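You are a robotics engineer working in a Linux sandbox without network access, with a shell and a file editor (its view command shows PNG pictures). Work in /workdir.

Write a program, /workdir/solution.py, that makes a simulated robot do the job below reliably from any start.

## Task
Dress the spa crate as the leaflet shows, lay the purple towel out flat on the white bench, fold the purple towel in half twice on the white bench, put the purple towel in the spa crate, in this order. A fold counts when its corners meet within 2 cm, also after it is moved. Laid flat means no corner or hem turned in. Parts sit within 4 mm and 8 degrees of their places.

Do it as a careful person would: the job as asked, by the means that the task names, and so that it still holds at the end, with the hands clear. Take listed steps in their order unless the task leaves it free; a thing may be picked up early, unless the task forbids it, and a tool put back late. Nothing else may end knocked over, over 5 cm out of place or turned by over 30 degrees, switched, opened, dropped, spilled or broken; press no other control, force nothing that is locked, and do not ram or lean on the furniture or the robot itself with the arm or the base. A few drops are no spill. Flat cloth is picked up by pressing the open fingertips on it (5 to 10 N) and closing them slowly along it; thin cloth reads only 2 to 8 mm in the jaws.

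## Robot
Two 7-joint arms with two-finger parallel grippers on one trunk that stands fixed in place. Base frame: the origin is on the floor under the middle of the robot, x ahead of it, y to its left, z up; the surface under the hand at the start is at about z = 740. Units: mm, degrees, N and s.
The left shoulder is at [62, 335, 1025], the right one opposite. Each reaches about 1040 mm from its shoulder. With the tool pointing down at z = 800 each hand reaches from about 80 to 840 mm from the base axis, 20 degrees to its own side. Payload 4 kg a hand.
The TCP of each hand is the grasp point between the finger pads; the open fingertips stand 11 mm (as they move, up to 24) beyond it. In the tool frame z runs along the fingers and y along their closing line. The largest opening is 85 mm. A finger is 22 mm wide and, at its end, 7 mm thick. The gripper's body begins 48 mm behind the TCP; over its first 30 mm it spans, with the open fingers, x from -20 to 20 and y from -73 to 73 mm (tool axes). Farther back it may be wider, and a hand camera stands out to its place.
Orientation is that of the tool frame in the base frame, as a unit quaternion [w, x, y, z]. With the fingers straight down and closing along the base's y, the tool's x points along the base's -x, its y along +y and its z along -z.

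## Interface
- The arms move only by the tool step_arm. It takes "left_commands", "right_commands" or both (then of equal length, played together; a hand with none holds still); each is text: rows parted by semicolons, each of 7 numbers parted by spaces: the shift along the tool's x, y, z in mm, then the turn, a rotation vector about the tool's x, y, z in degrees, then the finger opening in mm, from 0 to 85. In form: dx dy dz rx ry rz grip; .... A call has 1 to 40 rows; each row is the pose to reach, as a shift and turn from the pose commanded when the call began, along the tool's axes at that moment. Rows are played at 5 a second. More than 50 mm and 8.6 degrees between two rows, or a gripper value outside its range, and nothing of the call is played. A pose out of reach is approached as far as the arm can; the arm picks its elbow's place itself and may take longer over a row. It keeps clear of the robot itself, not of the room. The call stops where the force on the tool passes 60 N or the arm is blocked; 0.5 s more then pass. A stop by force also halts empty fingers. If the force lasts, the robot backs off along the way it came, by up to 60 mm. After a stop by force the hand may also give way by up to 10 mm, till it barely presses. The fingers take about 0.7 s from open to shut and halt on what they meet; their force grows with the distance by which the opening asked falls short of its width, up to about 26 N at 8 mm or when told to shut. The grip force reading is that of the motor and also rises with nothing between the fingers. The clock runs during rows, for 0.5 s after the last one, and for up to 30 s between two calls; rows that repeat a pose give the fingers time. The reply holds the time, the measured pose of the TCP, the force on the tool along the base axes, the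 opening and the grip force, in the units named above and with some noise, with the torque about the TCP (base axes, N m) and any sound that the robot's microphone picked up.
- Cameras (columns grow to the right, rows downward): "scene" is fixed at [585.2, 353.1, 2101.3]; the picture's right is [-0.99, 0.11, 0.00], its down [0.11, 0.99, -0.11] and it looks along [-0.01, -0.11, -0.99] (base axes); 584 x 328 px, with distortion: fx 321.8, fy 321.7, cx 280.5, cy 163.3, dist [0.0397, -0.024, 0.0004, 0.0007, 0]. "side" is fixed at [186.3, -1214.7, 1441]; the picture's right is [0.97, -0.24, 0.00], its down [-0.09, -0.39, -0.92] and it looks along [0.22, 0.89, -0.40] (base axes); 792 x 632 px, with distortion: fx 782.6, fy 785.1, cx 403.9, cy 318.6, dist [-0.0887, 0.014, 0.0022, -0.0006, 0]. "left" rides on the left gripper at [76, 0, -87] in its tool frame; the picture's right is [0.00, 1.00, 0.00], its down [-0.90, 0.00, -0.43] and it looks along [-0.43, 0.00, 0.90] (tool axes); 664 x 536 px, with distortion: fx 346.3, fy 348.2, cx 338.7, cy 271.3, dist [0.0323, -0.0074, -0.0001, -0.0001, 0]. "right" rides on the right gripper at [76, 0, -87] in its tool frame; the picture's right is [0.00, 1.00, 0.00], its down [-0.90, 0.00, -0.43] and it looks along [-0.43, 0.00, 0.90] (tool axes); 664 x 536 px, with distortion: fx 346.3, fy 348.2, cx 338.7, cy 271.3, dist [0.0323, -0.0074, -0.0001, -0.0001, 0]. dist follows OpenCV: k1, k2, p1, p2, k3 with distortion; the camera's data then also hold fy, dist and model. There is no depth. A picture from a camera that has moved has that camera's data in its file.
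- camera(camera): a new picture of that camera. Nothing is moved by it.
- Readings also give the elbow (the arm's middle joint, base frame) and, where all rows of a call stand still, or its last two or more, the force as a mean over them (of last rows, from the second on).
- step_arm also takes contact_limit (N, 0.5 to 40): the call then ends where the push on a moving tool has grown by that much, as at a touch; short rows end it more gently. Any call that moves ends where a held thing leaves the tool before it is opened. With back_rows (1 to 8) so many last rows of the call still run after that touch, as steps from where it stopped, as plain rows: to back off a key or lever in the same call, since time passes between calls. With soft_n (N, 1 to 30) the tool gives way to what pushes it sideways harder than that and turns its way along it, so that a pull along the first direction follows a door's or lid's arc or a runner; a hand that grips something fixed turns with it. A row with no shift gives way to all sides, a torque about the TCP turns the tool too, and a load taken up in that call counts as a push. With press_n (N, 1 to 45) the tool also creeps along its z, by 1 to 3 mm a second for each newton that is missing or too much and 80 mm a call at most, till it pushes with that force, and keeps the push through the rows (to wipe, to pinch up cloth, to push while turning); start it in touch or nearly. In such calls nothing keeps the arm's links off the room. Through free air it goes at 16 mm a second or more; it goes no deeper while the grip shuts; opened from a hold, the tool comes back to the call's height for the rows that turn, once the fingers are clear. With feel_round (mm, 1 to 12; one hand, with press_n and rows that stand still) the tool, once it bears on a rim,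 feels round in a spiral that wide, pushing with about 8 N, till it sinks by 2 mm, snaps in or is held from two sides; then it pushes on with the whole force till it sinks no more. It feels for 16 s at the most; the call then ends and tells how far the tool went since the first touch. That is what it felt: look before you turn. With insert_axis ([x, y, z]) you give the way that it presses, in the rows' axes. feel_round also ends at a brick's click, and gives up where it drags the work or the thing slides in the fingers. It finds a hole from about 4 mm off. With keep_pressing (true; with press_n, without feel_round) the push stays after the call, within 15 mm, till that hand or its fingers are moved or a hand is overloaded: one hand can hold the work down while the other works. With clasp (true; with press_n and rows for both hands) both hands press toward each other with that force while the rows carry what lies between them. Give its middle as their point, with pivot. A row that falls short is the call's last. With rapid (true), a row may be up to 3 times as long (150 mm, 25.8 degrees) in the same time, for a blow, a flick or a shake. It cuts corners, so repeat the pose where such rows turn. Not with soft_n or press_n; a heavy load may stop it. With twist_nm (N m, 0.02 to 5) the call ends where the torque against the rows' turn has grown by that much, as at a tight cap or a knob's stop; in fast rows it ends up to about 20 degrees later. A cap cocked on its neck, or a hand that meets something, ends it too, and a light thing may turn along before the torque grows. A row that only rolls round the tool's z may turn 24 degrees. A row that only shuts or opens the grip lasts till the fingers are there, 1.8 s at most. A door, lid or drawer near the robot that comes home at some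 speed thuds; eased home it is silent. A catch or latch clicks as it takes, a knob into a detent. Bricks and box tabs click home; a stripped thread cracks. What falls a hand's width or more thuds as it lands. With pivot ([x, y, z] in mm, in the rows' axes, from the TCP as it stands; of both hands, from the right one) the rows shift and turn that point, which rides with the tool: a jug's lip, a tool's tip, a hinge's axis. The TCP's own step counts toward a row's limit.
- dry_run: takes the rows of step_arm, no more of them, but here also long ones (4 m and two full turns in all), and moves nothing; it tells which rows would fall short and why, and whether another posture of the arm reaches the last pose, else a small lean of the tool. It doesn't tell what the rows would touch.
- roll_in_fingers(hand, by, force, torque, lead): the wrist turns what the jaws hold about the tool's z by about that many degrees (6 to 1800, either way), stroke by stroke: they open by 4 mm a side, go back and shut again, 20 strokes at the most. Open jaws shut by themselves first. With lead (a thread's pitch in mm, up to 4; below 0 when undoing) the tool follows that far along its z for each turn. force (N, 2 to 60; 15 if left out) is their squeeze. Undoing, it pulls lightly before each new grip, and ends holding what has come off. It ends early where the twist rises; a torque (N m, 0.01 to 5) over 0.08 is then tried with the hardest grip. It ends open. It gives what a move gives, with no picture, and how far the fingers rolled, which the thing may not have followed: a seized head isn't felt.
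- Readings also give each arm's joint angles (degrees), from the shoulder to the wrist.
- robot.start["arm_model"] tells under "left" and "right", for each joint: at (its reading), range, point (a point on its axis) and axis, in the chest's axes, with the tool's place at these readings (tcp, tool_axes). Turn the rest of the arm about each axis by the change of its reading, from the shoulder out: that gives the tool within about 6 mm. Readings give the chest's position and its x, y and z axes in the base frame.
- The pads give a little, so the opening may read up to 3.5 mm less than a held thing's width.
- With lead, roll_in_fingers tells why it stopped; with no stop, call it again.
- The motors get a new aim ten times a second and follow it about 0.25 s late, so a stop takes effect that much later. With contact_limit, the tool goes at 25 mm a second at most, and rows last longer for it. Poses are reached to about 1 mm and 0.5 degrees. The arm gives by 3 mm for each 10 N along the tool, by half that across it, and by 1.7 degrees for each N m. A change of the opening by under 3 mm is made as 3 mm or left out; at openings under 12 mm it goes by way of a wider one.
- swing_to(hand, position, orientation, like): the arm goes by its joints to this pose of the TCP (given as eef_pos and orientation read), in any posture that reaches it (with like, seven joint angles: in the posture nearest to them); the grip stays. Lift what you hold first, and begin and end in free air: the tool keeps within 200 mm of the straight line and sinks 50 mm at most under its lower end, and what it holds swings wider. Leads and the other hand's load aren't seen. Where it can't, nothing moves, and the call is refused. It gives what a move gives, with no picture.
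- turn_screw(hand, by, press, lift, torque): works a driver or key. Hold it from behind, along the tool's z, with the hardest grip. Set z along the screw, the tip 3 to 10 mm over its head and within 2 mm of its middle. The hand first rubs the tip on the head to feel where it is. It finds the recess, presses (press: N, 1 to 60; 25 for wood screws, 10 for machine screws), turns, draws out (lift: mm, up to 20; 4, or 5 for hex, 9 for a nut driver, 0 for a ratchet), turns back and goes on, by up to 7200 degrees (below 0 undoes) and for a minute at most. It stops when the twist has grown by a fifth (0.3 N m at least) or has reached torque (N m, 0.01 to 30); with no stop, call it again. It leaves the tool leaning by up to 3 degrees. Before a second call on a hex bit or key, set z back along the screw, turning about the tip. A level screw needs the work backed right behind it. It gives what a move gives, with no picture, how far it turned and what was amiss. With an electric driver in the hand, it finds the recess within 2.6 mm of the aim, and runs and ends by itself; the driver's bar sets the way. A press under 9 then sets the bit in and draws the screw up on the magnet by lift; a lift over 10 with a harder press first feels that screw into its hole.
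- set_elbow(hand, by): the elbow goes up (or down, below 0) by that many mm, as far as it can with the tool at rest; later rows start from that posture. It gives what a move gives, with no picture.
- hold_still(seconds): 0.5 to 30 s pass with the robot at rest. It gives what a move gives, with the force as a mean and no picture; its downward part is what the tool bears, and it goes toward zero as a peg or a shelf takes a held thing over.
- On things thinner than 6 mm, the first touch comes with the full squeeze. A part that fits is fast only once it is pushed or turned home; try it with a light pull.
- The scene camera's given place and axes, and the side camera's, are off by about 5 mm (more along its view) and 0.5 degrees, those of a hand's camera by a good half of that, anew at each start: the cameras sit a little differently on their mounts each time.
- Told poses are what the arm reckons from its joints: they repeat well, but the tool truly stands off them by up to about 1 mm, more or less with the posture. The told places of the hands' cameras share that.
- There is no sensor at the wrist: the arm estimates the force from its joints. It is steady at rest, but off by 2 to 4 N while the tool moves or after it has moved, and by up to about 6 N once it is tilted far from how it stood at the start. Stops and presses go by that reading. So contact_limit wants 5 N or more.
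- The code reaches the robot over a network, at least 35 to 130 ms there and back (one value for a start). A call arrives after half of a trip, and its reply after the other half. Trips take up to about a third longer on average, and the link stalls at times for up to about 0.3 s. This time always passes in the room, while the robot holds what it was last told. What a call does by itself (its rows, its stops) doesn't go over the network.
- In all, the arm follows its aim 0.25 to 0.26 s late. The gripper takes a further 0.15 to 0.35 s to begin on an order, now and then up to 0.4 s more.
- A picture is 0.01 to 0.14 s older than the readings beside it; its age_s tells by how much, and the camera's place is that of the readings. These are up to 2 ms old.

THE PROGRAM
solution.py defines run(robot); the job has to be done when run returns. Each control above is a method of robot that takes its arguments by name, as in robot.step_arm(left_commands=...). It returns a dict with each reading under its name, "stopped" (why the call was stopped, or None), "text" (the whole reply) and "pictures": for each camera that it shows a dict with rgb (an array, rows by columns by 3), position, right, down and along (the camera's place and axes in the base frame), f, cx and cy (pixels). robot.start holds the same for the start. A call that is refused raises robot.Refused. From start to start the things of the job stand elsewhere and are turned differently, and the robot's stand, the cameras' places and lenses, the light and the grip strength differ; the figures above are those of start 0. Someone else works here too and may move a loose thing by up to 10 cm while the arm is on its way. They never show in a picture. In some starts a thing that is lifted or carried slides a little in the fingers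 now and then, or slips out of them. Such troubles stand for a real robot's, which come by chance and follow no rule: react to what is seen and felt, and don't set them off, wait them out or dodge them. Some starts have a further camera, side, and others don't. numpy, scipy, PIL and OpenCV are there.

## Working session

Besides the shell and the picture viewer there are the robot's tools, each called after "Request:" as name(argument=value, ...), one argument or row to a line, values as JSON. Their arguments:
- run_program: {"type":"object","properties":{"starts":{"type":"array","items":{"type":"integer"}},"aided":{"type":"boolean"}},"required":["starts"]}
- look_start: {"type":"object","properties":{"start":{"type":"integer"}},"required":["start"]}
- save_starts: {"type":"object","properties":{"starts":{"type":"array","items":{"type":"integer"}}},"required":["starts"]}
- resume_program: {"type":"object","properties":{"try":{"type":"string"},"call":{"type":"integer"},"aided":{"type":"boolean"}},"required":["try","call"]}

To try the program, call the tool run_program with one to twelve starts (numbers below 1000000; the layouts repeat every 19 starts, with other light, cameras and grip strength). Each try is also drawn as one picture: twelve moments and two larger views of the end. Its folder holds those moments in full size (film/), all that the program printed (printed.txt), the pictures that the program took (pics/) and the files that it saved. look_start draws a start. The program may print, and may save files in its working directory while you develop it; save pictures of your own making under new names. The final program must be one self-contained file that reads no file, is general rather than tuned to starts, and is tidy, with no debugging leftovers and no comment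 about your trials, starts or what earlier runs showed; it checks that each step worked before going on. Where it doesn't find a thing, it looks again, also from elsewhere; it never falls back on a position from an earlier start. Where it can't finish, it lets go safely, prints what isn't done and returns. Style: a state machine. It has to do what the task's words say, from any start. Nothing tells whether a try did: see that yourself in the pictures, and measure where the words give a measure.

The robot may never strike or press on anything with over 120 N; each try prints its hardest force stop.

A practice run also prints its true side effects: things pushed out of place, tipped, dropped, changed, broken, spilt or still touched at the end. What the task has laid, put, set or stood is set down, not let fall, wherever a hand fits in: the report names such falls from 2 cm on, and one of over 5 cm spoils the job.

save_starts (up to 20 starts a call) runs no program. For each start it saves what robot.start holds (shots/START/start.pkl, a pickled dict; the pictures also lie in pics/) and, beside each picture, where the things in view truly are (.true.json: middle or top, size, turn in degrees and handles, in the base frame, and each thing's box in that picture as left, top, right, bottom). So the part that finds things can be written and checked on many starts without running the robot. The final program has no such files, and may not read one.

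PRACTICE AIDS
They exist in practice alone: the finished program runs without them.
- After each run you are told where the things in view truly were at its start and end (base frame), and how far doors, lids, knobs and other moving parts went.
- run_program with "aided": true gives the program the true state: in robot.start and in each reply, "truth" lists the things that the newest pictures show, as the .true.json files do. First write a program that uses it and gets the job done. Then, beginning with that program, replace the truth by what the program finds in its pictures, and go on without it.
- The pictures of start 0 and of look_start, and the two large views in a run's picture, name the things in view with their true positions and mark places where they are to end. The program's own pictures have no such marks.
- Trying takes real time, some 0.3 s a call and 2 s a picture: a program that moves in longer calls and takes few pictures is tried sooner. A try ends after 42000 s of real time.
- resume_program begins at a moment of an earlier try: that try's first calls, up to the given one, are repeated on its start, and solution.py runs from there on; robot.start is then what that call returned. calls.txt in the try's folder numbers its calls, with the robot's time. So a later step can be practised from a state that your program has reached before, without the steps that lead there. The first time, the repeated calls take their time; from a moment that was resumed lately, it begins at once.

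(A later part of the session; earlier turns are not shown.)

```bash
cd /workdir; cat src/h_fold.py
```

```text
# ---------------------------------------------------------------- the job: the towel

HANG = np.array([520.0, 385.0, 1375.0])
CATCH = np.array([550.0, 400.0, 910.0])
CATCH_AXES = tool_axes(88, 72)
TUNE = dict(over1=3, shear=0, roll2=6, bite2=46, over2=3, z2=29, roll3=16, bite3=50, z3=17, iron=12, press=-1, z1=17, zlay=5, plain=False)


class Lost(Exception):
    """The towel is not where it was seen, or not in the fingers."""


class TowelHands(Lookout):
    """Seeing, taking, carrying and laying down cloth."""

    def obstacles(self):
        return [*SURROUNDINGS, *self.scene.things()]

    def see_towel(self):
        """Looks from two sides, or more, until the whole outline shows."""
        views = []
        for _ in range(6):
            place = at(np.clip(self.towel_place[:2], (380, -50), (700, 600)), BENCH_Z)
            views = views[-2:] + [self.view("left", place, 520, 12, views[-2:], grip=85)]
            outline = Outline(views)
            if outline.area and outline.whole and len(views) > 1:
                self.outline, self.towel_place = outline, outline.middle
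                return outline
            if not outline.area:
                self.park(*HANDS)
                outline, views = Outline([self.rig.look("scene")]), []
            self.towel_place = outline.middle if outline.area else at((450, 500), BENCH_Z)
        raise GiveUp("the towel doesn't show")

    def pinch(self, pinches, least=1.5):
        """Presses the open fingers on the cloth and sweeps the outer finger up to the inner one."""
        rig, rows = self.rig, {}
        for hand, pinch in pinches.items():
            there = rig.travel({hand: pinch.tool(pinch.opening).moved(80 * UP)}, CLEAR_Z + 35, self.scene.solids(), pinch.opening)
            if not there or self.outline.mismatch(rig.look(hand), pinch.spot) > 0.2:
                raise Lost
            heights = np.array([56, 38, 24, 14, 7, 2, 0, 0]) + TUNE["press"]
            rows[hand] = [(pinch.tool(pinch.opening).moved(z * UP), pinch.opening) for z in heights]
        rig.play(rows)
        self.pressed = [(round(float(rig.force(hand)[2])), round(float(rig.pose(hand).p[2] - rows[hand][-1][0].p[2]), 1)) for hand in rows]
        for hand, pinch in pinches.items():
            start = rig.pose(hand).moved(-pinch.tool(pinch.opening).p)
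            widths = np.linspace(pinch.opening, 14, int(pinch.opening - 14) // 7 + 1)[1:]
            steps = [(width, width) for width in widths] + [(10, 0), (6, 0), (4, 0), (4, 0)]
            rows[hand] = [(start.moved(pinch.tool(width).p), grip) for width, grip in steps]
        rig.play(rows)
        self.check_hold(*pinches, least=least)

    def check_hold(self, *hands, least=0.8):
        if min(map(self.rig.opening, hands)) < least:
            raise Lost

    def carry(self, paths, step=25.0):
        """Carries cloth along {hand: [(point, the camera's side, swing), ...]}."""
        rig, poses = self.rig, {hand: [] for hand in paths}
        for hand, path in paths.items():
            pose = rig.pose(hand)
            for point, side, swing in path:
                pose = carry_pose(rig.arms[hand], self.obstacles(), point, side, swing, 45 * (point[2] < BENCH_Z + 35), pose)[0]
                poses[hand].append(pose)
        for _ in range(3):
            stopped = rig.together(poses, step)
            self.check_hold(*paths)
            if not stopped:
                return
            if "left the tool" not in stopped:
                break
            first = np.argmin(sum(norm(Pose.stack(poses[hand]).p - rig.pose(hand).p) for hand in poses))
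            poses = {hand: poses[hand][first:] for hand in poses}
        raise Lost

    def held_point(self, hand):
        return self.rig.pose(hand).apply(tip_reach(0) * UP)

    def release(self, ways, opening=48.0):
        """Opens the hands where they are, so that the cloth's edge springs out, and lifts them clear along their ways."""
        rig, rows = self.rig, {}
        for hand, way in ways.items():
            here = rig.pose(hand)
            rows[hand] = [(here, min(max(16, rig.opening(hand) + 8), opening))] * 3 + [(here, opening)] * 3
            rows[hand] += [(here.moved(z * UP + min(z, 20) * way), opening) for z in (5, 10, 20, 35, 55, 80, 110)]
        rig.play(rows)

    def stroke_out(self, way, opening=48.0):
        """Opens both hands toward one side and strokes the hem out that way."""
        rig, rows = self.rig, {}
        for hand in HANDS:
            here, now = rig.pose(hand), rig.opening(hand)
            widths = np.linspace(max(14, now + 6), opening, 3)[[0, 1, 2, 2, 2]]
            rows[hand] = [(here.moved(way * (width - now) / 2), width) for width in widths]
            lifts = ((6, 0), (12, 2), (12, 10), (12, 25), (12, 45), (12, 70), (12, 100))
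            rows[hand] += [(rows[hand][4][0].moved(out * way + z * UP), opening) for out, z in lifts]
        rig.play(rows)

    def lay(self, frame, span, depth, flanks):
        """Trails the cloth that hangs between the hands out on the bench, and lets go."""
        trail = frame.R[:, 0]

        def paths(stations, swing):
            return {hand: [(frame.apply((back, side * span / 2, height)), frame.yaw + flanks[hand], swing * trail)
                           for back, height in stations] for hand, side in zip(HANDS, (1, -1))}

        stations = lay_path(depth)
        self.carry(paths(stations[:1] + (0, 25), 10), 35)
        self.rig.note(self.rig.robot.hold_still(seconds=1.0))
        if TUNE["plain"]:
            stations[-1, 1] = 13
        self.carry(paths(stations, 15))
        if TUNE["plain"]:
            self.release({hand: -trail for hand in HANDS})
        else:
            self.stroke_out(-trail)
        self.towel_place = frame.apply((depth / 2, 0, 0))

    def lay_down(self):
        """Lays down what the hands still hold of the towel, and lifts them clear."""
        rig = self.rig
        shut = [hand for hand in HANDS if rig.grip[hand] == 0]
        holding = [hand for hand in shut if rig.opening(hand) > 0.8]
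        high = any(self.held_point(hand)[2] > BENCH_Z + 40 for hand in holding)
        for hand in HANDS:
            if hand in shut and not (high and hand == holding[0]):
                self.release({hand: 0 * UP}, min(85, rig.opening(hand) + 30))
            if high and hand != holding[0]:
                self.park(hand)
        if high:
            hand = holding[0]
            point, side = self.held_point(hand), bearing(rig.pose(hand).R[:, 1]) + 90
            for point in (at(point, max(point[2], 1000)), at((520, 470), 1000), at((330, 440), BENCH_Z + 15)):
                rig.move(hand, carry_pose(rig.arms[hand], self.obstacles(), point, side)[0], step=30)
            self.release({hand: 0 * UP}, min(85, rig.opening(hand) + 30))
            self.towel_place = at((450, 460), BENCH_Z)


class Folder(TowelHands):
    """The states that spread the towel, fold it and put it in the crate."""

    folds, laid_areas = 0, ()

    def let_down(self):
        self.lay_down()
        return self.study

    def study(self):
        """Chooses the next step from the towel's outline."""
        self.count("handling the towel", 40)
        outline = self.see_towel()
        if self.scene.crate_holds(outline.middle):
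            return self.check_stowed
        if self.folds and outline.is_folded(self.folds):
            return self.fold_across if self.folds == 1 else self.stow
        self.folds = 0
        if outline.is_flat():
            return self.fold_lengthwise
        self.pair, doubt = outline.long_edge()
        stuck = len(self.laid_areas) > 1 and outline.area < min(self.laid_areas[-2] + 4000, 0.9 * LONG * SHORT)
        return self.spread if doubt < 3 and outline.area > 0.42 * LONG * SHORT and not stuck else self.hang

    def hang(self):
        """Takes the tip that stands out the most and holds the towel up by it."""
        rig, outline, options = self.rig, self.outline, []
        for tip in outline.tips:
            pinch = plan_pinch(rig.arms["left"], self.obstacles(), tip.place + 44 * tip.inward, -tip.inward, 52, turns=(0, 25, -25))
            spot = tuple(np.round(tip.place[:2] / 40))
            options.append((pinch.merit + norm(tip.place - outline.middle) - 0.5 * max(tip.angle - 95, 0) - 40 * self.tries[spot], spot, pinch))
        _, spot, pinch = max(options, key=lambda option: option[0])
        self.tries[spot] += 1
        self.pinch({"left": pinch})
        rig.shift("left", 70 * UP, step=20)
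        return self.hold_up

    def hold_up(self):
        self.check_hold("left")
        self.rig.travel({"left": finger_pose(HANG, tool_axes(10, 35))}, 0, self.scene.solids(), step=35)
        self.check_hold("left")
        return self.catch

    def catch(self):
        """The lowest point of the hanging towel is a corner: the right hand takes it."""
        rig, solids, low, offsets = self.rig, self.scene.solids(), CATCH + 20 * UP, [105, -70]
        ahead, beside = unit(at(CATCH_AXES[:, 2], 0)), CATCH_AXES[:, 1]
        for _ in range(6):
            views, held = [], self.held_point("left")
            for offset in offsets:
                rig.travel({"right": Pose(low - 185 * ahead + offset * beside + 85 * UP, CATCH_AXES)}, 0, solids, 85)
                views.append(rig.look("right"))
            self.check_hold("left")
            seen, offsets = lowest_point(views, held), offsets[::-1]
            if seen is None:
                low = at(held, 930 + 90 * (low[2] < 980))
                continue
            low, tool = seen, Pose(seen + 28 * UP, CATCH_AXES).backed(-6)
            path = [tool.backed(110).moved(-20 * UP), tool.backed(20).moved(-15 * UP), tool]
            top = at(held + CATCH - low, min(held[2] + CATCH[2] - low[2], HANG[2]))
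            if comfort(rig.arms["right"], Pose.stack(path), 85, solids).min() < -10 and norm(top - held) > 25:
                self.carry({"left": [(top, 10, 0 * UP)]}, 10)
                low = low + top - held
            else:
                rig.move("right", *path, step=20, rest=1)
                rig.set_grip("right", 16, rows=6)
                rig.set_grip("right", 0)
                if rig.opening("right") > 1.5:
                    return self.lay_out
                rig.set_grip("right", 85)
                rig.move("right", path[0], step=20)
            rig.note(rig.robot.hold_still(seconds=4.0))
        raise Lost

    def lay_out(self):
        """Lays the towel down between the two points that the hands have taken."""
        rig = self.rig
        span, depth = norm(self.held_point("left") - self.held_point("right")) - 5, LONG * SHORT / DIAGONAL
        frame = plan_lay(rig.arms, self.scene, np.array([(-25, -span / 2 - 20), (depth, -100), (depth, 100), (-25, span / 2 + 20)]))
        self.lay(frame, span, depth, {"left": 0, "right": 90})
        self.laid_areas = ()
        return self.study

    def spread(self):
        """Takes the two ends of a long hem and lays the towel out from it."""
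        rig, tips = self.rig, sorted(self.pair, key=lambda tip: -tip.place @ heading(80))
        along, depth = unit(tips[0].place - tips[1].place), SHORT - BITE
        inward = np.cross(UP, along) * np.sign(np.cross(UP, along) @ (self.outline.middle - tips[0].place))
        insets = [np.clip(40 / np.tan(np.radians(min(tip.angle, 89))), 22, 45) for tip in tips]
        span = min(norm(tips[0].place - tips[1].place) + 14, LONG) - sum(insets)
        frame = plan_lay(rig.arms, self.scene, np.array([(-BITE, -LONG / 2), (depth, -LONG / 2), (depth, LONG / 2), (-BITE, LONG / 2)]))
        pinches = {}
        for hand, tip, inset, side in zip(HANDS, tips, insets, (1, -1)):
            hem = tip.arm(-side * along)
            square = np.cross(UP, hem) * np.sign(np.cross(UP, hem) @ tip.inward)
            turned = turn(UP, frame.yaw + 90 - bearing(along)) @ -square
            later = [(frame.apply((back, side * span / 2, height)), turned) for back, height in lay_path(depth)[[0, -1]]]
            pinches[hand] = plan_pinch(rig.arms[hand], self.obstacles(), tip.place + inset * hem + BITE * square, -square, BITE + 11,
                                       turns=(0, 20, -20), later=later)
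        self.pinch(pinches)
        flanks = {hand: 90 * np.round(wrap(pinches[hand].side - bearing(along) + 90) / 90) for hand in HANDS}
        rig.together({hand: [rig.pose(hand).moved(50 * UP)] for hand in HANDS}, 20)
        self.check_hold(*HANDS)
        if max(tip.flaw for tip in tips) > 1:
            high = int(tips[1].angle < tips[0].angle)
            low = frame.apply((170, (2 * high - 1) * 70, 110))
            points = {HANDS[1 - high]: low, HANDS[high]: low + (1 - 2 * high) * 150 * frame.R[:, 1] + 290 * UP}
            self.carry({hand: [(points[hand], frame.yaw + flanks[hand], 0 * UP)] for hand in HANDS}, 35)
        self.lay(frame, span, depth, flanks)
        self.laid_areas += (self.outline.area,)
        return self.study

    def fold_lengthwise(self):
        """Both hands take the near corners to the far ones."""
        rig, (frame, _), tips = self.rig, self.outline.box, self.outline.corners()
        ahead, left = frame.R.T[:2]
        near, far, pinches, goals = dict(zip(HANDS, tips[1::-1])), dict(zip(HANDS, tips[:1:-1])), {}, {}
        for hand, side in zip(HANDS, (1, -1)):
            spot = near[hand].place + 24 * near[hand].arm(-side * left) + BITE * near[hand].arm(ahead)
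            goals[hand] = far[hand].place + 24 * far[hand].arm(-side * left) + (BITE - TUNE["over1"]) * far[hand].arm(-ahead) + TUNE["shear"] * left
            pinches[hand] = plan_pinch(rig.arms[hand], self.obstacles(), spot, -ahead, BITE + 11, later=[(goals[hand], -ahead)])
        self.pinch(pinches)
        stations = (0.04, 25, 0), (0.5, 100, 0), (0.75, 75, 5), (0.95, 38, 10), (1, TUNE["z1"], 10)
        self.carry({hand: [(pinch.spot + share * (goals[hand] - pinch.spot) + height * UP, pinch.side, -swing * ahead)
                           for share, height, swing in stations] for hand, pinch in pinches.items()}, 18)
        self.release({hand: ahead for hand in HANDS})
        self.folds, self.towel_place = 1, frame.apply((SHORT / 4, 0, 0))
        return self.study

    def fold_across(self):
        """The left hand takes the strip's near end, draws the strip toward the crate as it lifts, and lays it on the far end."""
        rig, (frame, _), tips, bite = self.rig, self.outline.box, self.outline.corners(), TUNE["bite2"]
        ahead, left = frame.R.T[:2]
        spot = tips[2].place + 58 * unit(tips[0].place - tips[2].place) + bite * left
        later = [(spot + 200 * left + 25 * UP, -left)]
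        pinch = plan_pinch(rig.arms["left"], self.obstacles(), spot, -left, bite + 14, TUNE["roll2"], later=later)
        self.pinch({"left": pinch}, least=6)
        self.carry({"left": [(pinch.spot + way * left + height * UP, pinch.side, 0 * UP) for way, height in ((0, 30), (0, 175), (80, 165))]}, 20)
        end = Outline([rig.look("left")], CLOTH_Z + 6).tip_near(tips[3].place - 110 * left, 80)
        if not end:
            raise Lost
        goal = end.place + 58 * end.arm(-ahead) + (bite - TUNE["over2"]) * end.arm(-left)
        self.carry({"left": [(goal - back * left + height * UP, pinch.side, -swing * left)
                             for back, height, swing in ((100, 125, 5), (20, 60, 10), (0, TUNE["z2"], 10))]}, 15)
        self.release({"left": left}, 60)
        self.folds, self.towel_place = 2, goal - 60 * left
        return self.study

    def stow(self):
        """Takes the folded towel by its open end and lays it in the crate."""
        rig, arm, bite = self.rig, self.rig.arms["left"], TUNE["bite3"]
        (frame, size), tips = self.outline.box, self.outline.corners()
        self.watch_crate("left")
        left, crate, solids = frame.R[:, 1], self.scene.crate, self.obstacles()
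        spot, depth, options = (tips[1].place + tips[3].place) / 2 - bite * left, size[1] - bite, []
        for sign, across in product((1, -1), (10, 20, 30, 40)):
            place = Pose((across, 5 + sign * (size[1] / 2 - bite), FLOOR), turn(UP, 90 * sign))
            goal, way = (crate @ place).p, sign * crate.R[:, 1]
            later = [(goal + 20 * UP, way), (goal - depth * way + 330 * UP, way)]
            pinch = plan_pinch(arm, solids, spot, left, bite + 14, TUNE["roll3"], later=later)
            options.append((pinch.merit - 0.2 * abs(across - 25) + 3 * sign, pinch, place))
        _, pinch, place = max(options, key=lambda option: option[0])
        self.pinch({"left": pinch}, least=11)
        self.carry({"left": [(pinch.spot - back * left + height * UP, pinch.side, 0 * UP)
                             for back, height in ((0, 30), (depth - 70, depth), (depth - 70, depth + 160))]}, 20)
        for _ in range(3):
            goal = self.scene.crate @ place
            side = pinch.side + wrap(goal.yaw - bearing(left))
            over = carry_pose(arm, solids, goal.apply((12 - depth, 0, depth + 155)), side)[0]
            self.towel_place = goal.p
            rig.travel({"left": over}, 0, solids, step=25)
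            self.check_hold("left")
            view = rig.look("left")
            if not (self.crate_has_moved(view) and self.follow_crate(view)):
                break
        self.carry({"left": [(goal.apply((-back, 0, height)), side, 0 * UP) for back, height in
                             ((depth - 12, depth + 50), (depth - 12, depth + 5), (depth - 50, depth - 25), (50, 60), (0, TUNE["z3"]))]}, 15)
        self.release({"left": goal.R[:, 0] / 2}, min(85, rig.opening("left") + 30))
        self.towel_place = self.scene.crate.p
        return self.study

    def check_stowed(self):
        """Sees that the towel lies within the crate's walls, still folded."""
        self.watch_crate("left")
        if self.folds == 2 and self.outline.is_folded(2) and self.scene.crate_holds(self.outline.rim):
            return self.check_job
        return self.fetch

    def fetch(self):
        """Takes the towel out of the crate again by its middle."""
        self.count("putting the towel in the crate", 4)
        outline, self.folds = self.outline, 0
        spot = at(outline.grid.xy.reshape(-1, 2)[outline.depth.argmax()], BENCH_Z + FLOOR + 8)
        pinch = plan_pinch(self.rig.arms["left"], self.obstacles(), spot, outline.box[0].R[:, 1], 50, turns=(0, 90, 180, -90))
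        self.pinch({"left": pinch})
        self.carry({"left": [(spot + height * UP, pinch.side, 0 * UP) for height in (60, 250, 450)]}, 20)
        return self.hold_up


# ---------------------------------------------------------------- the job as a whole

class Job(Dresser, Folder):
    """Runs the states, one after the other, from the survey to the last check."""

    def turn_to_towel(self):
        if self.scene.towel:
            self.towel_place, self.scene.towel = self.scene.towel.pose.p, None
        return self.study

    def check_job(self):
        """Sees that the parts have stayed in their places while the towel was handled."""
        views = []
        for part in PARTS:
            if not self.confirm(part, "left", views):
                self.count("keeping the crate dressed", 2)
                return self.choose_part
        self.park(*HANDS)
        return None
```

```bash
cd /workdir; for s in 2 15 16 17; do SKIP=elbow tools/lg 018 $s | awk '/^==/{print} /^turn_to/{f=1} f'; done
```

```text
== 2
turn_to_towel #194 t=400 
 see #199 a0.268 box [158 248] doubt inf [] T 516,322,6 622,302,4 748,299,7 550,383,52 open 0.28 top 66
hang #199 t=409 
 pinch #203 [l [546 352] c3@32 lean 0 m-2] [(12, 5.6)] [7.9]
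catch #206 t=425 
 lowest #211 [ 446 410 1025] err [-3 4 2]
lay_out #214 t=460 
 lay at [319 479] -7
 see #224 a0.550 box [249 395] doubt 2.1 [c2@1, c1@2] T 348,625,21 510,592,3 250,334,3 390,433,3 open 0.55 top 45
spread #224 t=489 
 lay at [291 542] 0
 pinch #230 [l [469 607] c1@44 lean 0 m-4, r [241 376] c2@43 lean 10 m-9] [(9, 3.7), (4, 3.4)] [4.3, 4.0]
 #236 step_arm row 4 (left hand): the arm was blocked (up [leant] [the left upper arm leant on something, up to 66 N] (r, [231.6, 348.0, 857.2], [1.0, -0.2, -0.8], 49.0)
 #237 step_arm [leant] [the left upper arm leant on something, up to 30 N] (l, [351.2, 599.8, 1156.7], [1.1, -0.1, 0.4], 85.0)
 see #244 a0.948 box [290 415] doubt 0.5 [c3@2, c0@3] T 513,757,5 241,727,12 257,352,13 533,343,3 open 0.96 top 23
spread #244 t=537 
 lay at [291 542] 0
 pinch #250 [l [478 729] c0@45 lean 5 m-5, r [495 366] c3@44 lean 30 m-18] [(7, 3.5), (5, 4.2)] [4.3, 5.8]
 see #260 a1.012 box [279 419] doubt 0.4 [c2@2, c1@2] T 257,746,8 533,749,3 528,330,3 257,338,13 open 1.00 top 13
fold_lengthwise #260 t=576 
 pinch #266 [l [295 725] c0@43 lean 5 m-11, r [292 357] c3@40 lean 10 m-5] [(8, 3.3), (5, 3.7)] [4.3, 2.9]
 release #267 [(l, ([499, 722, 753]), 4.0, ([ 2, -1, 2])), (r, ([495, 352, 760]), 2.9, ([2, 0, 2]))]
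 see #274 a0.498 box [141 425] folds 1 OFF 7 -6,-0,9 / -6,-3,10
fold_across #274 t=611 
 pinch #278 [l [467 375] c3@69 lean 26 m-10] [(4, 1.0)] [8.6]
 release #281 [(l, ([471, 629, 770]), 7.6, ([ 1, -1, 2]))]
 see #286 a0.271 box [149 222] folds 2 OFF 25 -2,-4,9 -8,+9,18 +5,-13,23
stow #286 t=635 
 pinch #293 [l [464 627] c0@77 lean 29 m-10] [(3, 1.1)] [14.8]
 release #297 [(l, ([579, 64, 764]), 11.5, ([-0, -0, 6]))]
 see #302 a0.250 box [152 208] folds 2 OFF 35 +11,+20,10 +2,+35,19 +11,+19,22
check_stowed #302 t=683 
check_job #304 t=686 
RESULT jar [-0.4 -0.2 0 ] tilt 0 
RESULT bottle [-0.9 0.7 0 ] tilt 0 
RESULT candle [-0.1 -0.2 0 ] tilt 0 
RESULT soap [0.1 2 0 ] tilt 0 yaw 0
RESULT bow [-0.4 -0.5 0 ] tilt 0 yaw -2
END t=696 T 553,-7,10 542,13,8 552,-7,22 570,-8,19 open 0.25 top 48 gaps 01:23 02:1 03:17 12:22 13:35 23:18
== 15
turn_to_towel #217 t=413 
 see #221 a0.277 box [168 244] doubt inf [] T 495,362,5 597,324,5 706,294,8 519,389,61 open 0.28 top 61
hang #221 t=418 
 pinch #225 [l [688 334] c2@44 lean 5 m-2] [(6, 3.6)] [2.7]
catch #227 t=433 
 lowest #231 [498 419 883] err [1 0 3]
lay_out #234 t=461 
 lay at [277 507] 0
 release #237 [(l, ([279, 744, 756]), 2.7, ([3, 0, 2])), (r, ([277, 271, 754]), 2.4, ([ 1, -1, 0]))]
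 see #245 a0.627 box [248 502] doubt 2.5 [c0@4, c3@2] T 291,251,5 502,428,3 253,753,13 464,588,5 open 0.62 top 23
spread #245 t=492 
 lay at [403 528] -7
 pinch #251 [l [420 590] c3@44 lean 0 m-5, r [285 291] c0@40 lean 0 m-5] [(7, 4.0), (6, 3.9)] [4.8, 5.6]
 release #255 [(l, ([424, 702, 757]), 4.1, ([1, 1, 1])), (r, ([382, 354, 756]), 5.6, ([ 2, -1, 1]))]
 see #264 a0.920 box [279 415] doubt 0.6 [c1@6, c2@5] T 388,320,3 607,322,4 636,736,3 362,722,5 open 0.92 top 33
spread #264 t=538 
 lay at [403 528] -7
 pinch #270 [l [599 716] c2@42 lean 5 m-7, r [582 354] c1@41 lean 40 m-16] [(5, 3.5), (4, 3.2)] [4.1, 5.6]
 release #274 [(l, ([426, 713, 754]), 4.1, ([ 1, 0, -1])), (r, ([381, 342, 756]), 5.3, ([ 0, -1, 2]))]
 see #283 a1.018 box [283 420] doubt 0.3 [c0@6, c3@3] T 611,283,6 341,322,13 393,729,13 665,697,3 open 1.00 top 13
fold_lengthwise #283 t=584 
 pinch #289 [l [422 703] c2@39 lean 0 m-4, r [382 336] c1@43 lean 10 m-7] [(7, 3.7), (4, 3.6)] [6.5, 4.8]
 release #290 [(l, ([627, 680, 754]), 3.2, ([-1, 2, 2])), (r, ([587, 310, 761]), 4.4, ([-1, 2, 0]))]
 see #296 a0.515 box [142 430] folds 1 OFF 9 +3,+5,12 / -8,-4,10
fold_across #296 t=616 
 pinch #300 [l [567 335] c1@66 lean 16 m-109] [(2, 0.8)] [7.7]
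 release #303 [(l, ([596, 594, 769]), 7.1, ([-1, 3, -1]))]
 see #308 a0.269 box [144 225] folds 2 OFF 22 -8,-2,9 -11,+19,17 -12,+1,25
stow #308 t=642 
 pinch #314 [l [579 600] c0@75 lean 16 m-6] [(1, 0.8)] [8.3]
 LOST at [stow, pinch, pinch, check_hold] [8.3, 48.5]
 release #314 [(l, ([580, 605, 749]), 8.3, ([-0, 4, 10]))]
 see #319 a0.266 box [145 223] folds 2 OFF 19 -7,-2,9 -6,+17,13 -6,+1,25
stow #319 t=666 
 pinch #325 [l [583 598] c2@70 lean 16 m-6] [(1, 0.9)] [8.3]
 LOST at [stow, pinch, pinch, check_hold] [8.3, 48.5]
 release #325 [(l, ([584, 604, 749]), 8.3, ([-2, 5, 12]))]
 see #331 a0.263 box [144 221] folds 2 OFF 18 -7,-1,9 -5,+17,12 -6,+1,25
stow #331 t=692 
 pinch #337 [l [583 595] c2@71 lean 16 m-6] [(2, 1.1)] [12.4]
 release #342 [(l, ([501, 63, 766]), 8.3, ([1, 2, 3]))]
 see #348 a0.277 box [148 229] folds 2 OFF 22 -11,+19,14 -9,+2,14 -5,+0,30
check_stowed #348 t=734 
check_job #350 t=736 
RESULT jar [-0.7 -0.9 0 ] tilt 0 
RESULT bottle [-0.7 0.1 0 ] tilt 0 
RESULT candle [-0.2 -0.7 0 ] tilt 0 
RESULT soap [-1 -0.8 0 ] tilt 0 yaw 0
RESULT bow [0.7 0.5 2 ] tilt 0 yaw 0
END t=748 T 429,59,30 428,39,14 432,56,14 424,61,8 open 0.27 top 49 gaps 01:20 02:4 03:5 12:17 13:22 23:9
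== 16
turn_to_towel #196 t=404 
 see #200 a0.301 box [180 259] doubt inf [] T 442,392,5 537,350,4 675,315,9 462,440,63 open 0.30 top 63
hang #200 t=408 
 pinch #204 [l [649 350] c2@43 lean 0 m-1] [(7, 4.2)] [5.5]
catch #206 t=423 
 lowest #210 [558 405 909] err [ 14 -44 28]
lay_out #213 t=446 
 lay at [375 528] -7
 see #223 a0.668 box [277 422] doubt 0.5 [c0@2, c3@1] T 352,275,7 442,377,3 349,753,5 585,619,6 open 0.67 top 31
spread #223 t=476 
 lay at [403 549] -7
 pinch #229 [l [541 617] c3@44 lean 0 m-6, r [338 314] c0@41 lean 10 m-9] [(7, 4.0), (5, 2.8)] [6.9, 7.1]
 #235 step_arm [out of reach] [] (r, [339.0, 363.9, 881.7], [-0.2, 0.7, -0.1], 48.1)
 #236 step_arm [out of reach] [] (r, [338.9, 363.7, 881.2], [-0.2, 0.7, -0.6], 48.1)
 #237 swing_to right
 see #244 a0.995 box [283 420] doubt 0.4 [c1@7, c2@4] T 347,348,7 615,334,17 644,743,4 371,752,3 open 0.98 top 17
fold_lengthwise #244 t=523 
 pinch #250 [l [406 730] c3@41 lean 5 m-4, r [389 364] c0@44 lean 15 m-8] [(5, 3.3), (6, 3.5)] [4.8, 4.8]
 release #251 [(l, ([606, 723, 755]), 4.8, ([-1, 1, 1])), (r, ([590, 355, 761]), 4.4, ([0, 0, 1]))]
 see #258 a0.509 box [144 427] folds 1 OFF 11 +11,+2,20 / -2,-1,16
fold_across #258 t=559 
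 pinch #262 [l [574 378] c1@63 lean 6 m-0] [(3, 1.2)] [8.1]
 release #265 [(l, ([583, 635, 769]), 8.1, ([-1, 0, 1]))]
 see #270 a0.265 box [144 221] folds 2 OFF 19 +0,-1,9 -4,+18,13 -12,+10,20
stow #270 t=585 
 pinch #276 [l [569 643] c1@73 lean 52 m-71] [(3, 1.0)] [9.2]
 LOST at [stow, pinch, pinch, check_hold] [9.2, 48.3]
 release #276 [(l, ([571, 648, 757]), 9.2, ([ 2, 6, 15]))]
 see #282 a0.257 box [146 214] folds 2 OFF 18 +2,-2,9 -2,+16,12 -8,+12,18
stow #282 t=611 
 pinch #288 [l [569 629] c1@78 lean 52 m-20] [(3, 1.0)] [10.8]
 LOST at [stow, pinch, pinch, check_hold] [10.8, 48.3]
 release #288 [(l, ([570, 634, 755]), 10.8, ([ 0, 6, 11]))]
 see #294 a0.257 box [146 215] folds 2 OFF 19 -0,-2,9 -5,+16,12 -9,+9,19
stow #294 t=637 
 pinch #300 [l [568 616] c1@78 lean 34 m-15] [(2, 1.1)] [12.4]
 release #304 [(l, ([466, 79, 765]), 9.9, ([2, 4, 4]))]
 see #311 a0.226 box [146 212] folds 2 OFF 60 -5,+12,8 -59,+9,8 -24,-36,8
check_stowed #311 t=682 
check_job #313 t=684 
RESULT jar [ 1 -1.3 0 ] tilt 0 
RESULT bottle [-1.2 -1.6 0 ] tilt 0 
RESULT candle [ 0.3 -1.3 0 ] tilt 0 
RESULT soap [ 0 -1 0] tilt 0 yaw 1
RESULT bow [0.9 0.9 0 ] tilt 0 yaw 0
END t=701 T 402,102,8 400,89,8 447,63,8 442,120,8 open 0.22 top 64 gaps 01:13 02:60 03:44 12:54 13:52 23:57
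== 17
turn_to_towel #278 t=566 
 see #284 a0.263 box [167 238] doubt inf [] T 490,392,5 599,368,5 707,364,7 517,434,41 open 0.28 top 68
hang #284 t=576 
 pinch #289 [l [686 404] c2@45 lean 0 m-1] [(14, 7.5)] [6.1]
catch #291 t=594 
 lowest #295 [488 431 928] err [ 6 -43 -2]
lay_out #298 t=618 
 lay at [305 451] -7
 release #301 [(l, ([331, 671, 758]), 4.3, ([ 1, -4, 1])), (r, ([281, 236, 753]), 2.9, ([1, 2, 3]))]
 see #308 a0.499 box [186 455] doubt 2.0 [c1@2, c2@4] T 305,221,3 426,300,4 310,677,5 384,617,3 open 0.50 top 35
spread #308 t=644 
 lay at [333 479] 0
 pinch #314 [l [298 637] c2@42 lean 5 m-4, r [389 319] c1@42 lean 15 m-8] [(17, 6.3), (6, 3.7)] [7.2, 6.1]
 release #319 [(l, ([335, 660, 751]), 6.1, ([ 1, -3, -1])), (r, ([333, 298, 755]), 5.8, ([1, 2, 2]))]
 see #326 a0.983 box [281 415] doubt 0.5 [c0@3, c3@2] T 570,301,3 296,278,11 253,681,4 511,711,3 open 0.98 top 16
spread #326 t=688 
 lay at [333 479] 0
 pinch #332 [l [480 683] c3@42 lean 0 m-4, r [533 321] c0@42 lean 40 m-16] [(9, 4.6), (7, 3.3)] [3.2, 4.0]
 release #336 [(l, ([333, 666, 752]), 2.9, ([ 2, -3, -1])), (r, ([333, 291, 755]), 3.6, ([1, 2, 2]))]
 see #346 a1.001 box [282 420] doubt 0.4 [c1@1, c2@2] T 298,275,7 575,269,3 574,686,3 301,685,7 open 1.00 top 9
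fold_lengthwise #346 t=741 
 pinch #352 [l [340 666] c3@43 lean 0 m-3, r [337 298] c0@46 lean 0 m-2] [(7, 3.5), (7, 4.3)] [4.3, 4.0]
 release #353 [(l, ([542, 664, 754]), 4.3, ([-0, 1, -0])), (r, ([545, 293, 759]), 3.6, ([-0, -1, 1]))]
 #356 step_arm [out of reach] [] (r, [563.0, 281.9, 986.8], [0.6, 0.0, 0.6], 47.5)
 #357 step_arm [out of reach] [] (r, [562.1, 280.9, 997.2], [-0.1, -0.8, 0.4], 47.5)
 #358 swing_to right
 see #363 a0.513 box [140 428] folds 1 OFF 8 +5,+6,7 / +2,-3,15
fold_across #363 t=784 
 pinch #367 [l [520 319] c0@72 lean 6 m-0] [(5, 1.6)] [7.6]
 release #370 [(l, ([523, 574, 770]), 7.2, ([-0, -1, -0]))]
 see #375 a0.270 box [146 221] folds 2 OFF 19 +2,-3,8 +2,+16,14 -2,+11,20
stow #375 t=808 
 pinch #381 [l [509 589] c2@74 lean 16 m-3] [(5, 1.5)] [7.6]
 LOST at [stow, pinch, pinch, check_hold] [7.6, 47.5]
 release #381 [(l, ([513, 595, 752]), 7.6, ([ 2, 3, 16]))]
 see #386 a0.265 box [146 217] folds 2 OFF 19 +3,-2,8 +4,+17,10 +2,+13,17
stow #386 t=830 
 pinch #393 [l [509 588] c2@70 lean 16 m-3] [(4, 1.3)] [10.1]
 LOST at [stow, pinch, pinch, check_hold] [10.1, 47.5]
 release #393 [(l, ([511, 590, 750]), 10.1, ([ 0, -1, 11]))]
 see #398 a0.264 box [147 215] folds 2 OFF 18 +3,+16,8 +2,-2,8 +1,+13,18
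stow #398 t=853 
 pinch #405 [l [507 588] c2@72 lean 16 m-3] [(5, 1.3)] [9.4]
 LOST at [stow, pinch, pinch, check_hold] [9.4, 47.5]
 release #405 [(l, ([508, 595, 751]), 9.4, ([-3, 4, 15]))]
 see #410 a0.264 box [147 215] folds 2 OFF 19 +2,-2,8 +3,+17,9 +0,+14,17
stow #410 t=877 
 pinch #416 [l [507 587] c2@72 lean 16 m-3] [(4, 1.3)] [9.4]
 LOST at [stow, pinch, pinch, check_hold] [9.4, 47.5]
 release #416 [(l, ([509, 593, 751]), 9.4, ([-2, 4, 18]))]
 see #422 a0.265 box [147 216] folds 2 OFF 19 +4,-1,8 +5,+18,10 +1,+16,16
stow #422 t=900 
 pinch #429 [l [507 586] c2@69 lean 16 m-3] [(3, 1.0)] [9.4]
 LOST at [stow, pinch, pinch, check_hold] [9.4, 47.5]
 release #429 [(l, ([511, 594, 750]), 9.4, ([-1, 4, 15]))]
 see #434 a0.265 box [147 215] folds 2 OFF 20 +3,-2,8 +4,+18,9 +0,+16,16
stow #434 t=923 
 pinch #440 [l [506 586] c2@69 lean 16 m-3] [(3, 1.4)] [8.6]
 LOST at [stow, pinch, pinch, check_hold] [8.6, 47.5]
 release #440 [(l, ([509, 594, 751]), 8.6, ([-1, 5, 18]))]
 see #445 a0.266 box [147 217] folds 2 OFF 20 +4,+19,9 +2,-1,9 +1,+16,16
stow #445 t=946 
 pinch #452 [l [506 585] c2@68 lean 16 m-3] [(3, 1.4)] [8.3]
 LOST at [stow, pinch, pinch, check_hold] [8.3, 47.5]
 release #452 [(l, ([509, 592, 751]), 8.3, ([-1, 4, 16]))]
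 see #457 a0.267 box [147 216] folds 2 OFF 20 +5,+19,8 +2,-1,8 +3,+16,15
stow #457 t=971 
 pinch #464 [l [503 585] c2@68 lean 16 m-3] [(4, 1.4)] [8.3]
 LOST at [stow, pinch, pinch, check_hold] [8.3, 47.5]
 release #464 [(l, ([507, 591, 750]), 8.3, ([ 2, 3, 14]))]
 see #469 a0.267 box [147 217] folds 2 OFF 21 +5,+19,8 +1,-2,8 +4,+16,15
stow #469 t=995 
 pinch #476 [l [502 583] c2@67 lean 16 m-3] [(3, 1.6)] [10.4]
 LOST at [stow, pinch, pinch, check_hold] [10.4, 47.5]
 release #476 [(l, ([504, 589, 749]), 10.4, ([ 1, 5, 13]))]
 see #481 a0.270 box [147 219] folds 2 OFF 22 +5,+20,8 +3,-2,8 +5,+16,15
stow #481 t=1019 
 pinch #488 [l [500 585] c2@66 lean 16 m-3] [(5, 0.9)] [8.6]
 LOST at [stow, pinch, pinch, check_hold] [8.6, 47.5]
 release #488 [(l, ([504, 589, 751]), 8.6, ([ 2, 3, 15]))]
 see #493 a0.271 box [148 218] folds 2 OFF 22 +5,+20,7 +2,-2,8 +7,+15,15
stow #493 t=1043 
 pinch #500 [l [498 583] c2@65 lean 16 m-3] [(3, 1.3)] [8.3]
 LOST at [stow, pinch, pinch, check_hold] [8.3, 47.5]
 release #500 [(l, ([502, 589, 751]), 8.3, ([ 1, 3, 14]))]
 see #505 a0.272 box [147 219] folds 2 OFF 22 +5,+21,7 +2,-1,8 +8,+16,15
stow #505 t=1067 
 pinch #512 [l [496 579] c2@65 lean 16 m-3] [(4, 1.2)] [8.3]
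 LOST at [stow, pinch, pinch, check_hold] [8.3, 47.5]
 release #512 [(l, ([498, 586, 750]), 8.3, ([ 0, 6, 15]))]
 see #517 a0.272 box [147 219] folds 2 OFF 23 +5,+20,7 +3,-2,8 +9,+16,14
stow #517 t=1092 
 pinch #524 [l [496 577] c2@62 lean 16 m-3] [(4, 1.2)] [8.3]
 LOST at [stow, pinch, pinch, check_hold] [8.3, 47.5]
RESULT jar [ 1 -1 0] tilt 0 
RESULT bottle [-0 -2 0] tilt 0 
RESULT candle [ 0 -1 0] tilt 0 
RESULT soap [ 1 -2 0] tilt 0 yaw 0
RESULT bow [1 0 2] tilt 0 yaw -1
END t=1107 T 540,625,4 545,626,19 546,610,3 549,608,9 open 0.25 top 42 gaps 01:5 02:16 03:19 12:16 13:18 23:4
```

```bash
cd /workdir; cat src/x_dbg.py
```

```text
import time as _time, json as _json, traceback as _tb
_LOG = open('log.txt', 'a')
np.set_printoptions(suppress=True, linewidth=200, precision=1)
def log(*a, **k):
    print(*a, file=_LOG, flush=True)
T0 = _time.time()
KNOWN = {}; LOOKS = []; CALLS = [0]
NAMES = {'jar': 'bath salts jar', 'bottle': 'citrus lotion bottle', 'candle': 'red votive candle', 'soap': 'guest soap', 'bow': 'yellow clip bow'}
def body(t):
    x = heading(t['yaw']); a = np.radians(t['tilt'])
    z = np.cos(a) * UP + np.sin(a) * heading(t['yaw'] - 90)
    return Pose(t['centre'], np.stack([x, np.cross(z, x), z], -1))
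class Spy:
    def __init__(self, robot):
        self._r = robot; self.start = robot.start; self.Refused = robot.Refused; self.learn(robot.start); self.t = 0
    def learn(self, r):
        for t in r.get('truth', []):
            if 'centre' in t: KNOWN[t['name']] = t
    def __getattr__(self, name):
        def call(**k):
            CALLS[0] += 1
            try: r = getattr(self._r, name)(**k)
            except self.Refused as e: log('    REFUSED', name, str(e)[:150]); raise
            self.learn(r); self.t = r.get('time', self.t); text = r.get('text', '')
            flags = [w for w in ('out of reach', 'leant', 'left the tool', 'heard') if w in text]
            if (r.get('stopped') or flags) and name != 'set_elbow':
                hands = [h for h in HANDS if h + '_commands' in k or k.get('hand') == h]
                log('    #%d %s' % (CALLS[0], name), (r.get('stopped') or '').replace('stopped in ', '').replace('the force on the tool changed', 'touch')[:42], flags, [l for l in text.split('\n') if 'heard' in l or 'leant' in l][:1], *[(h[0], r[h + '_eef_pos'], r[h + '_force'], r[h + '_opening']) for h in hands])
            if 'left_elbow' in r and norm(np.array(r['left_elbow']) - (-221, 418, 1436)) < 240: log('    elbow #%d' % CALLS[0], r['left_elbow'], r['left_eef_pos'])
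            if name == 'swing_to' and self.t > 14: log('    #%d' % CALLS[0], name, k.get('hand'))
            return r
        return call
_look = Rig.look
def look(self, camera):
    v = _look(self, camera); v.n = CALLS[0]
    m = self.mount.get(camera, Pose())
    LOOKS.append(dict(n=v.n, camera=camera, opening=v.opening, mount=[m.p.tolist(), m.R.tolist()], truth=dict(KNOWN)))
    _json.dump(LOOKS, open('looks.json', 'w'))
    return v
Rig.look = look
def err(part, pose):
    t = KNOWN.get(NAMES[part.name])
    if not t or pose is None: return 'none' if pose is None else str(pose.p)
    B = body(t); return 'err %s dz %.0f dx %.0f' % (pose.p - B.p, angle_between(pose.R[:, 2], B.R[:, 2]), 0 if part.round else angle_between(pose.R[:, 0], B.R[:, 0]))
_follow = follow_part
def follow_part(part, view, pose, *a, **k):
    r = _follow(part, view, pose, *a, **k)
    log('    follow #%d' % view.n, part.name, 'from', err(part, pose), '->', err(part, r)); return r
_pose_part = pose_part
def pose_part(part, patches):
    r = _pose_part(part, patches); t = KNOWN.get(NAMES[part.name])
    bad = t and (norm(r[0].p - t['centre']) > 4 or angle_between(r[0].R[:, 2], body(t).R[:, 2]) > 8)
    if bad and r[1] and len(patches) > 1 or part is getattr(JOB[0], 'part', None): log('    pose', [p.view.n for p in patches], part.name, err(part, r[0]), r[1], 'BAD' if bad else '')
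    return r
_fit_crate = fit_crate
def fit_crate(views, crate, calibrate=False, covers=None):
    r = _fit_crate(views, crate, calibrate, covers); t = KNOWN.get('spa crate')
    if len(views) == 3 or (not calibrate and (r[2] < 0.75 * r[3] or r[2] < 70 or t and norm(r[0].p[:2] - t['centre'][:2]) > 2)):
        log('    crate', [v.n for v in views], 'err', (r[0].p - t['centre'])[:2] if t else r[0].p, 'share %d/%d' % r[2:], *(['mount', r[1].p] if calibrate else []))
    return r
JOB = [None]
def drive(job, state, limit=520):
    JOB[0] = job
    try:
        while state and job.rig.robot.t < limit:
            extra = ''
            if state.__name__ == 'take':
                t = job.transfer; a = job.scene.loose[job.part] @ t.grasp
                extra = '%s merit %.0f seat %s lean %.0f open %.0f hold %s %s' % (t.hand, t.merit, t.to_seat, angle_between(a.R[:, 2], -UP), t.take_opening, t.grasp.p, '' if t.to_seat else t.goal.p)
            if state.__name__ not in ('choose_part', 'plan', 'study', 'let_down', 'hold_up'):
                log('%s #%d t=%.0f real=%.0f' % (state.__name__, CALLS[0], job.rig.robot.t, _time.time() - T0), getattr(getattr(job, 'part', None), 'name', ''), extra)
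            try: state = state()
            except Lost:
                log('  LOST at', [l.strip().split(', ', 1)[1] for l in _tb.format_exc().splitlines() if 'File' in l][1:], [job.rig.opening(h) for h in HANDS]); state = job.let_down
    except Exception:
        log(''.join(_tb.format_exc().splitlines(True)[-6:]))
def dress_report():
    c = KNOWN.get('spa crate')
    if not c: return
    C = Pose(at(c['centre'], 740), turn(UP, c['yaw']))
    for p in PARTS:
        t = KNOWN.get(NAMES[p.name])
        if t: d = (C @ p.seat()).inv() @ body(t); log('RESULT', p.name, d.p, 'tilt', t['tilt'], '' if p.round else 'yaw %.0f' % wrap(d.yaw, 360 if p is BOW else 180))

import os as _os
import re as _re
_m = _re.search(r'(\d+)_start(\d+)', _os.getcwd()); RUN, START = (int(_m.group(1)), int(_m.group(2))) if _m else (0, 1)
def tcorners():
    t = KNOWN.get('purple towel'); return np.array(t['own_corners']) if t else np.zeros((4, 3))
def tw():
    t = KNOWN.get('purple towel')
    return 'T %s open %.2f top %.0f' % (' '.join('%d,%d,%d' % (c[0], c[1], c[2] - 740) for c in t['own_corners']), t['lies_open'], t['top_z'] - 740) if t else ''
def gaps():
    k = tcorners(); return 'gaps ' + ' '.join('%d%d:%.0f' % (i, j, norm((k[i] - k[j])[:2])) for i, j in combinations(range(4), 2) if norm(k[i] - k[j]) < 90)
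def offsets(o):
    k = tcorners(); F = o.box[0]; q = F.inv().apply(k); q[:, 0] *= np.sign(q[:, 0].mean())
    if np.ptp(q[:, 1]) < 120: q[:, 1] *= np.sign(q[:, 1].mean()); groups = [q]
    else: groups = [q[q[:, 1] < 0], q[q[:, 1] > 0]]
    groups = [g[np.argsort(g[:, 2])] for g in groups if len(g)]
    worst = max(norm((a - b)[:2]) for g in groups for a in g for b in g)
    return 'OFF %.0f ' % worst + ' / '.join(' '.join('%+.0f,%+.0f,%.0f' % (*(c - g[0])[:2], c[2]) for c in g[1:]) for g in groups)
def which(p):
    k = tcorners(); d = norm((k - p)[:, :2] if p[2] < 760 else k - p); return 'c%d@%.0f' % (d.argmin(), d.min())
_see = TowelHands.see_towel
def see_towel(self):
    o = _see(self); pair, d = o.long_edge()
    log('  see #%d a%.3f box %s' % (CALLS[0], o.area / LONG / SHORT, o.box[1].round()), *(['folds', self.folds, offsets(o)] if self.folds else ['doubt %.1f' % d, [which(t.place) for t in pair or ()], tw()])); return o
TowelHands.see_towel = see_towel
_pinch = TowelHands.pinch
def pinch(self, pinches, **k):
    text = ['%s %s %s lean %.0f m%.0f' % (h[0], p.spot[:2].round(), which(p.spot), angle_between(p.axes[:, 2], -UP), p.merit) for h, p in pinches.items()]; self.pressed = None
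    try: _pinch(self, pinches, **k)
    finally: log('  pinch #%d' % CALLS[0], text, self.pressed, [self.rig.opening(h) for h in pinches])
TowelHands.pinch = pinch
_mis = Outline.mismatch
def mismatch(self, view, place):
    m = _mis(self, view, place)
    if m > 0.1: log('    mismatch #%d %.2f' % (view.n, m))
    return m
Outline.mismatch = mismatch
_lowest = lowest_point
def lowest_point(views, top):
    r = _lowest(views, top); k = tcorners(); k = k[k[:, 2].argmin()]; log('    lowest #%d' % CALLS[0], k, 'err', None if r is None else (r - k).round()); return r
_release = TowelHands.release
def release(self, ways, *a, **k):
    log('  release #%d' % CALLS[0], [(h[0], self.held_point(h).round(), self.rig.opening(h), self.rig.force(h).round()) for h in ways]); _release(self, ways, *a, **k)
TowelHands.release = release
_plan_lay = plan_lay
def plan_lay(*a):
    f = _plan_lay(*a); log('  lay at', f.p[:2], '%.0f' % f.yaw); return f
def towel_only(job):
    def start():
        job.survey(); sc = job.scene
        job.towel_place, sc.towel, sc.loose = sc.towel.pose.p, None, {}
        sc.seated = {p: p.seat() for p in PARTS}; job.check_job = None
        return job.study
    return start
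```

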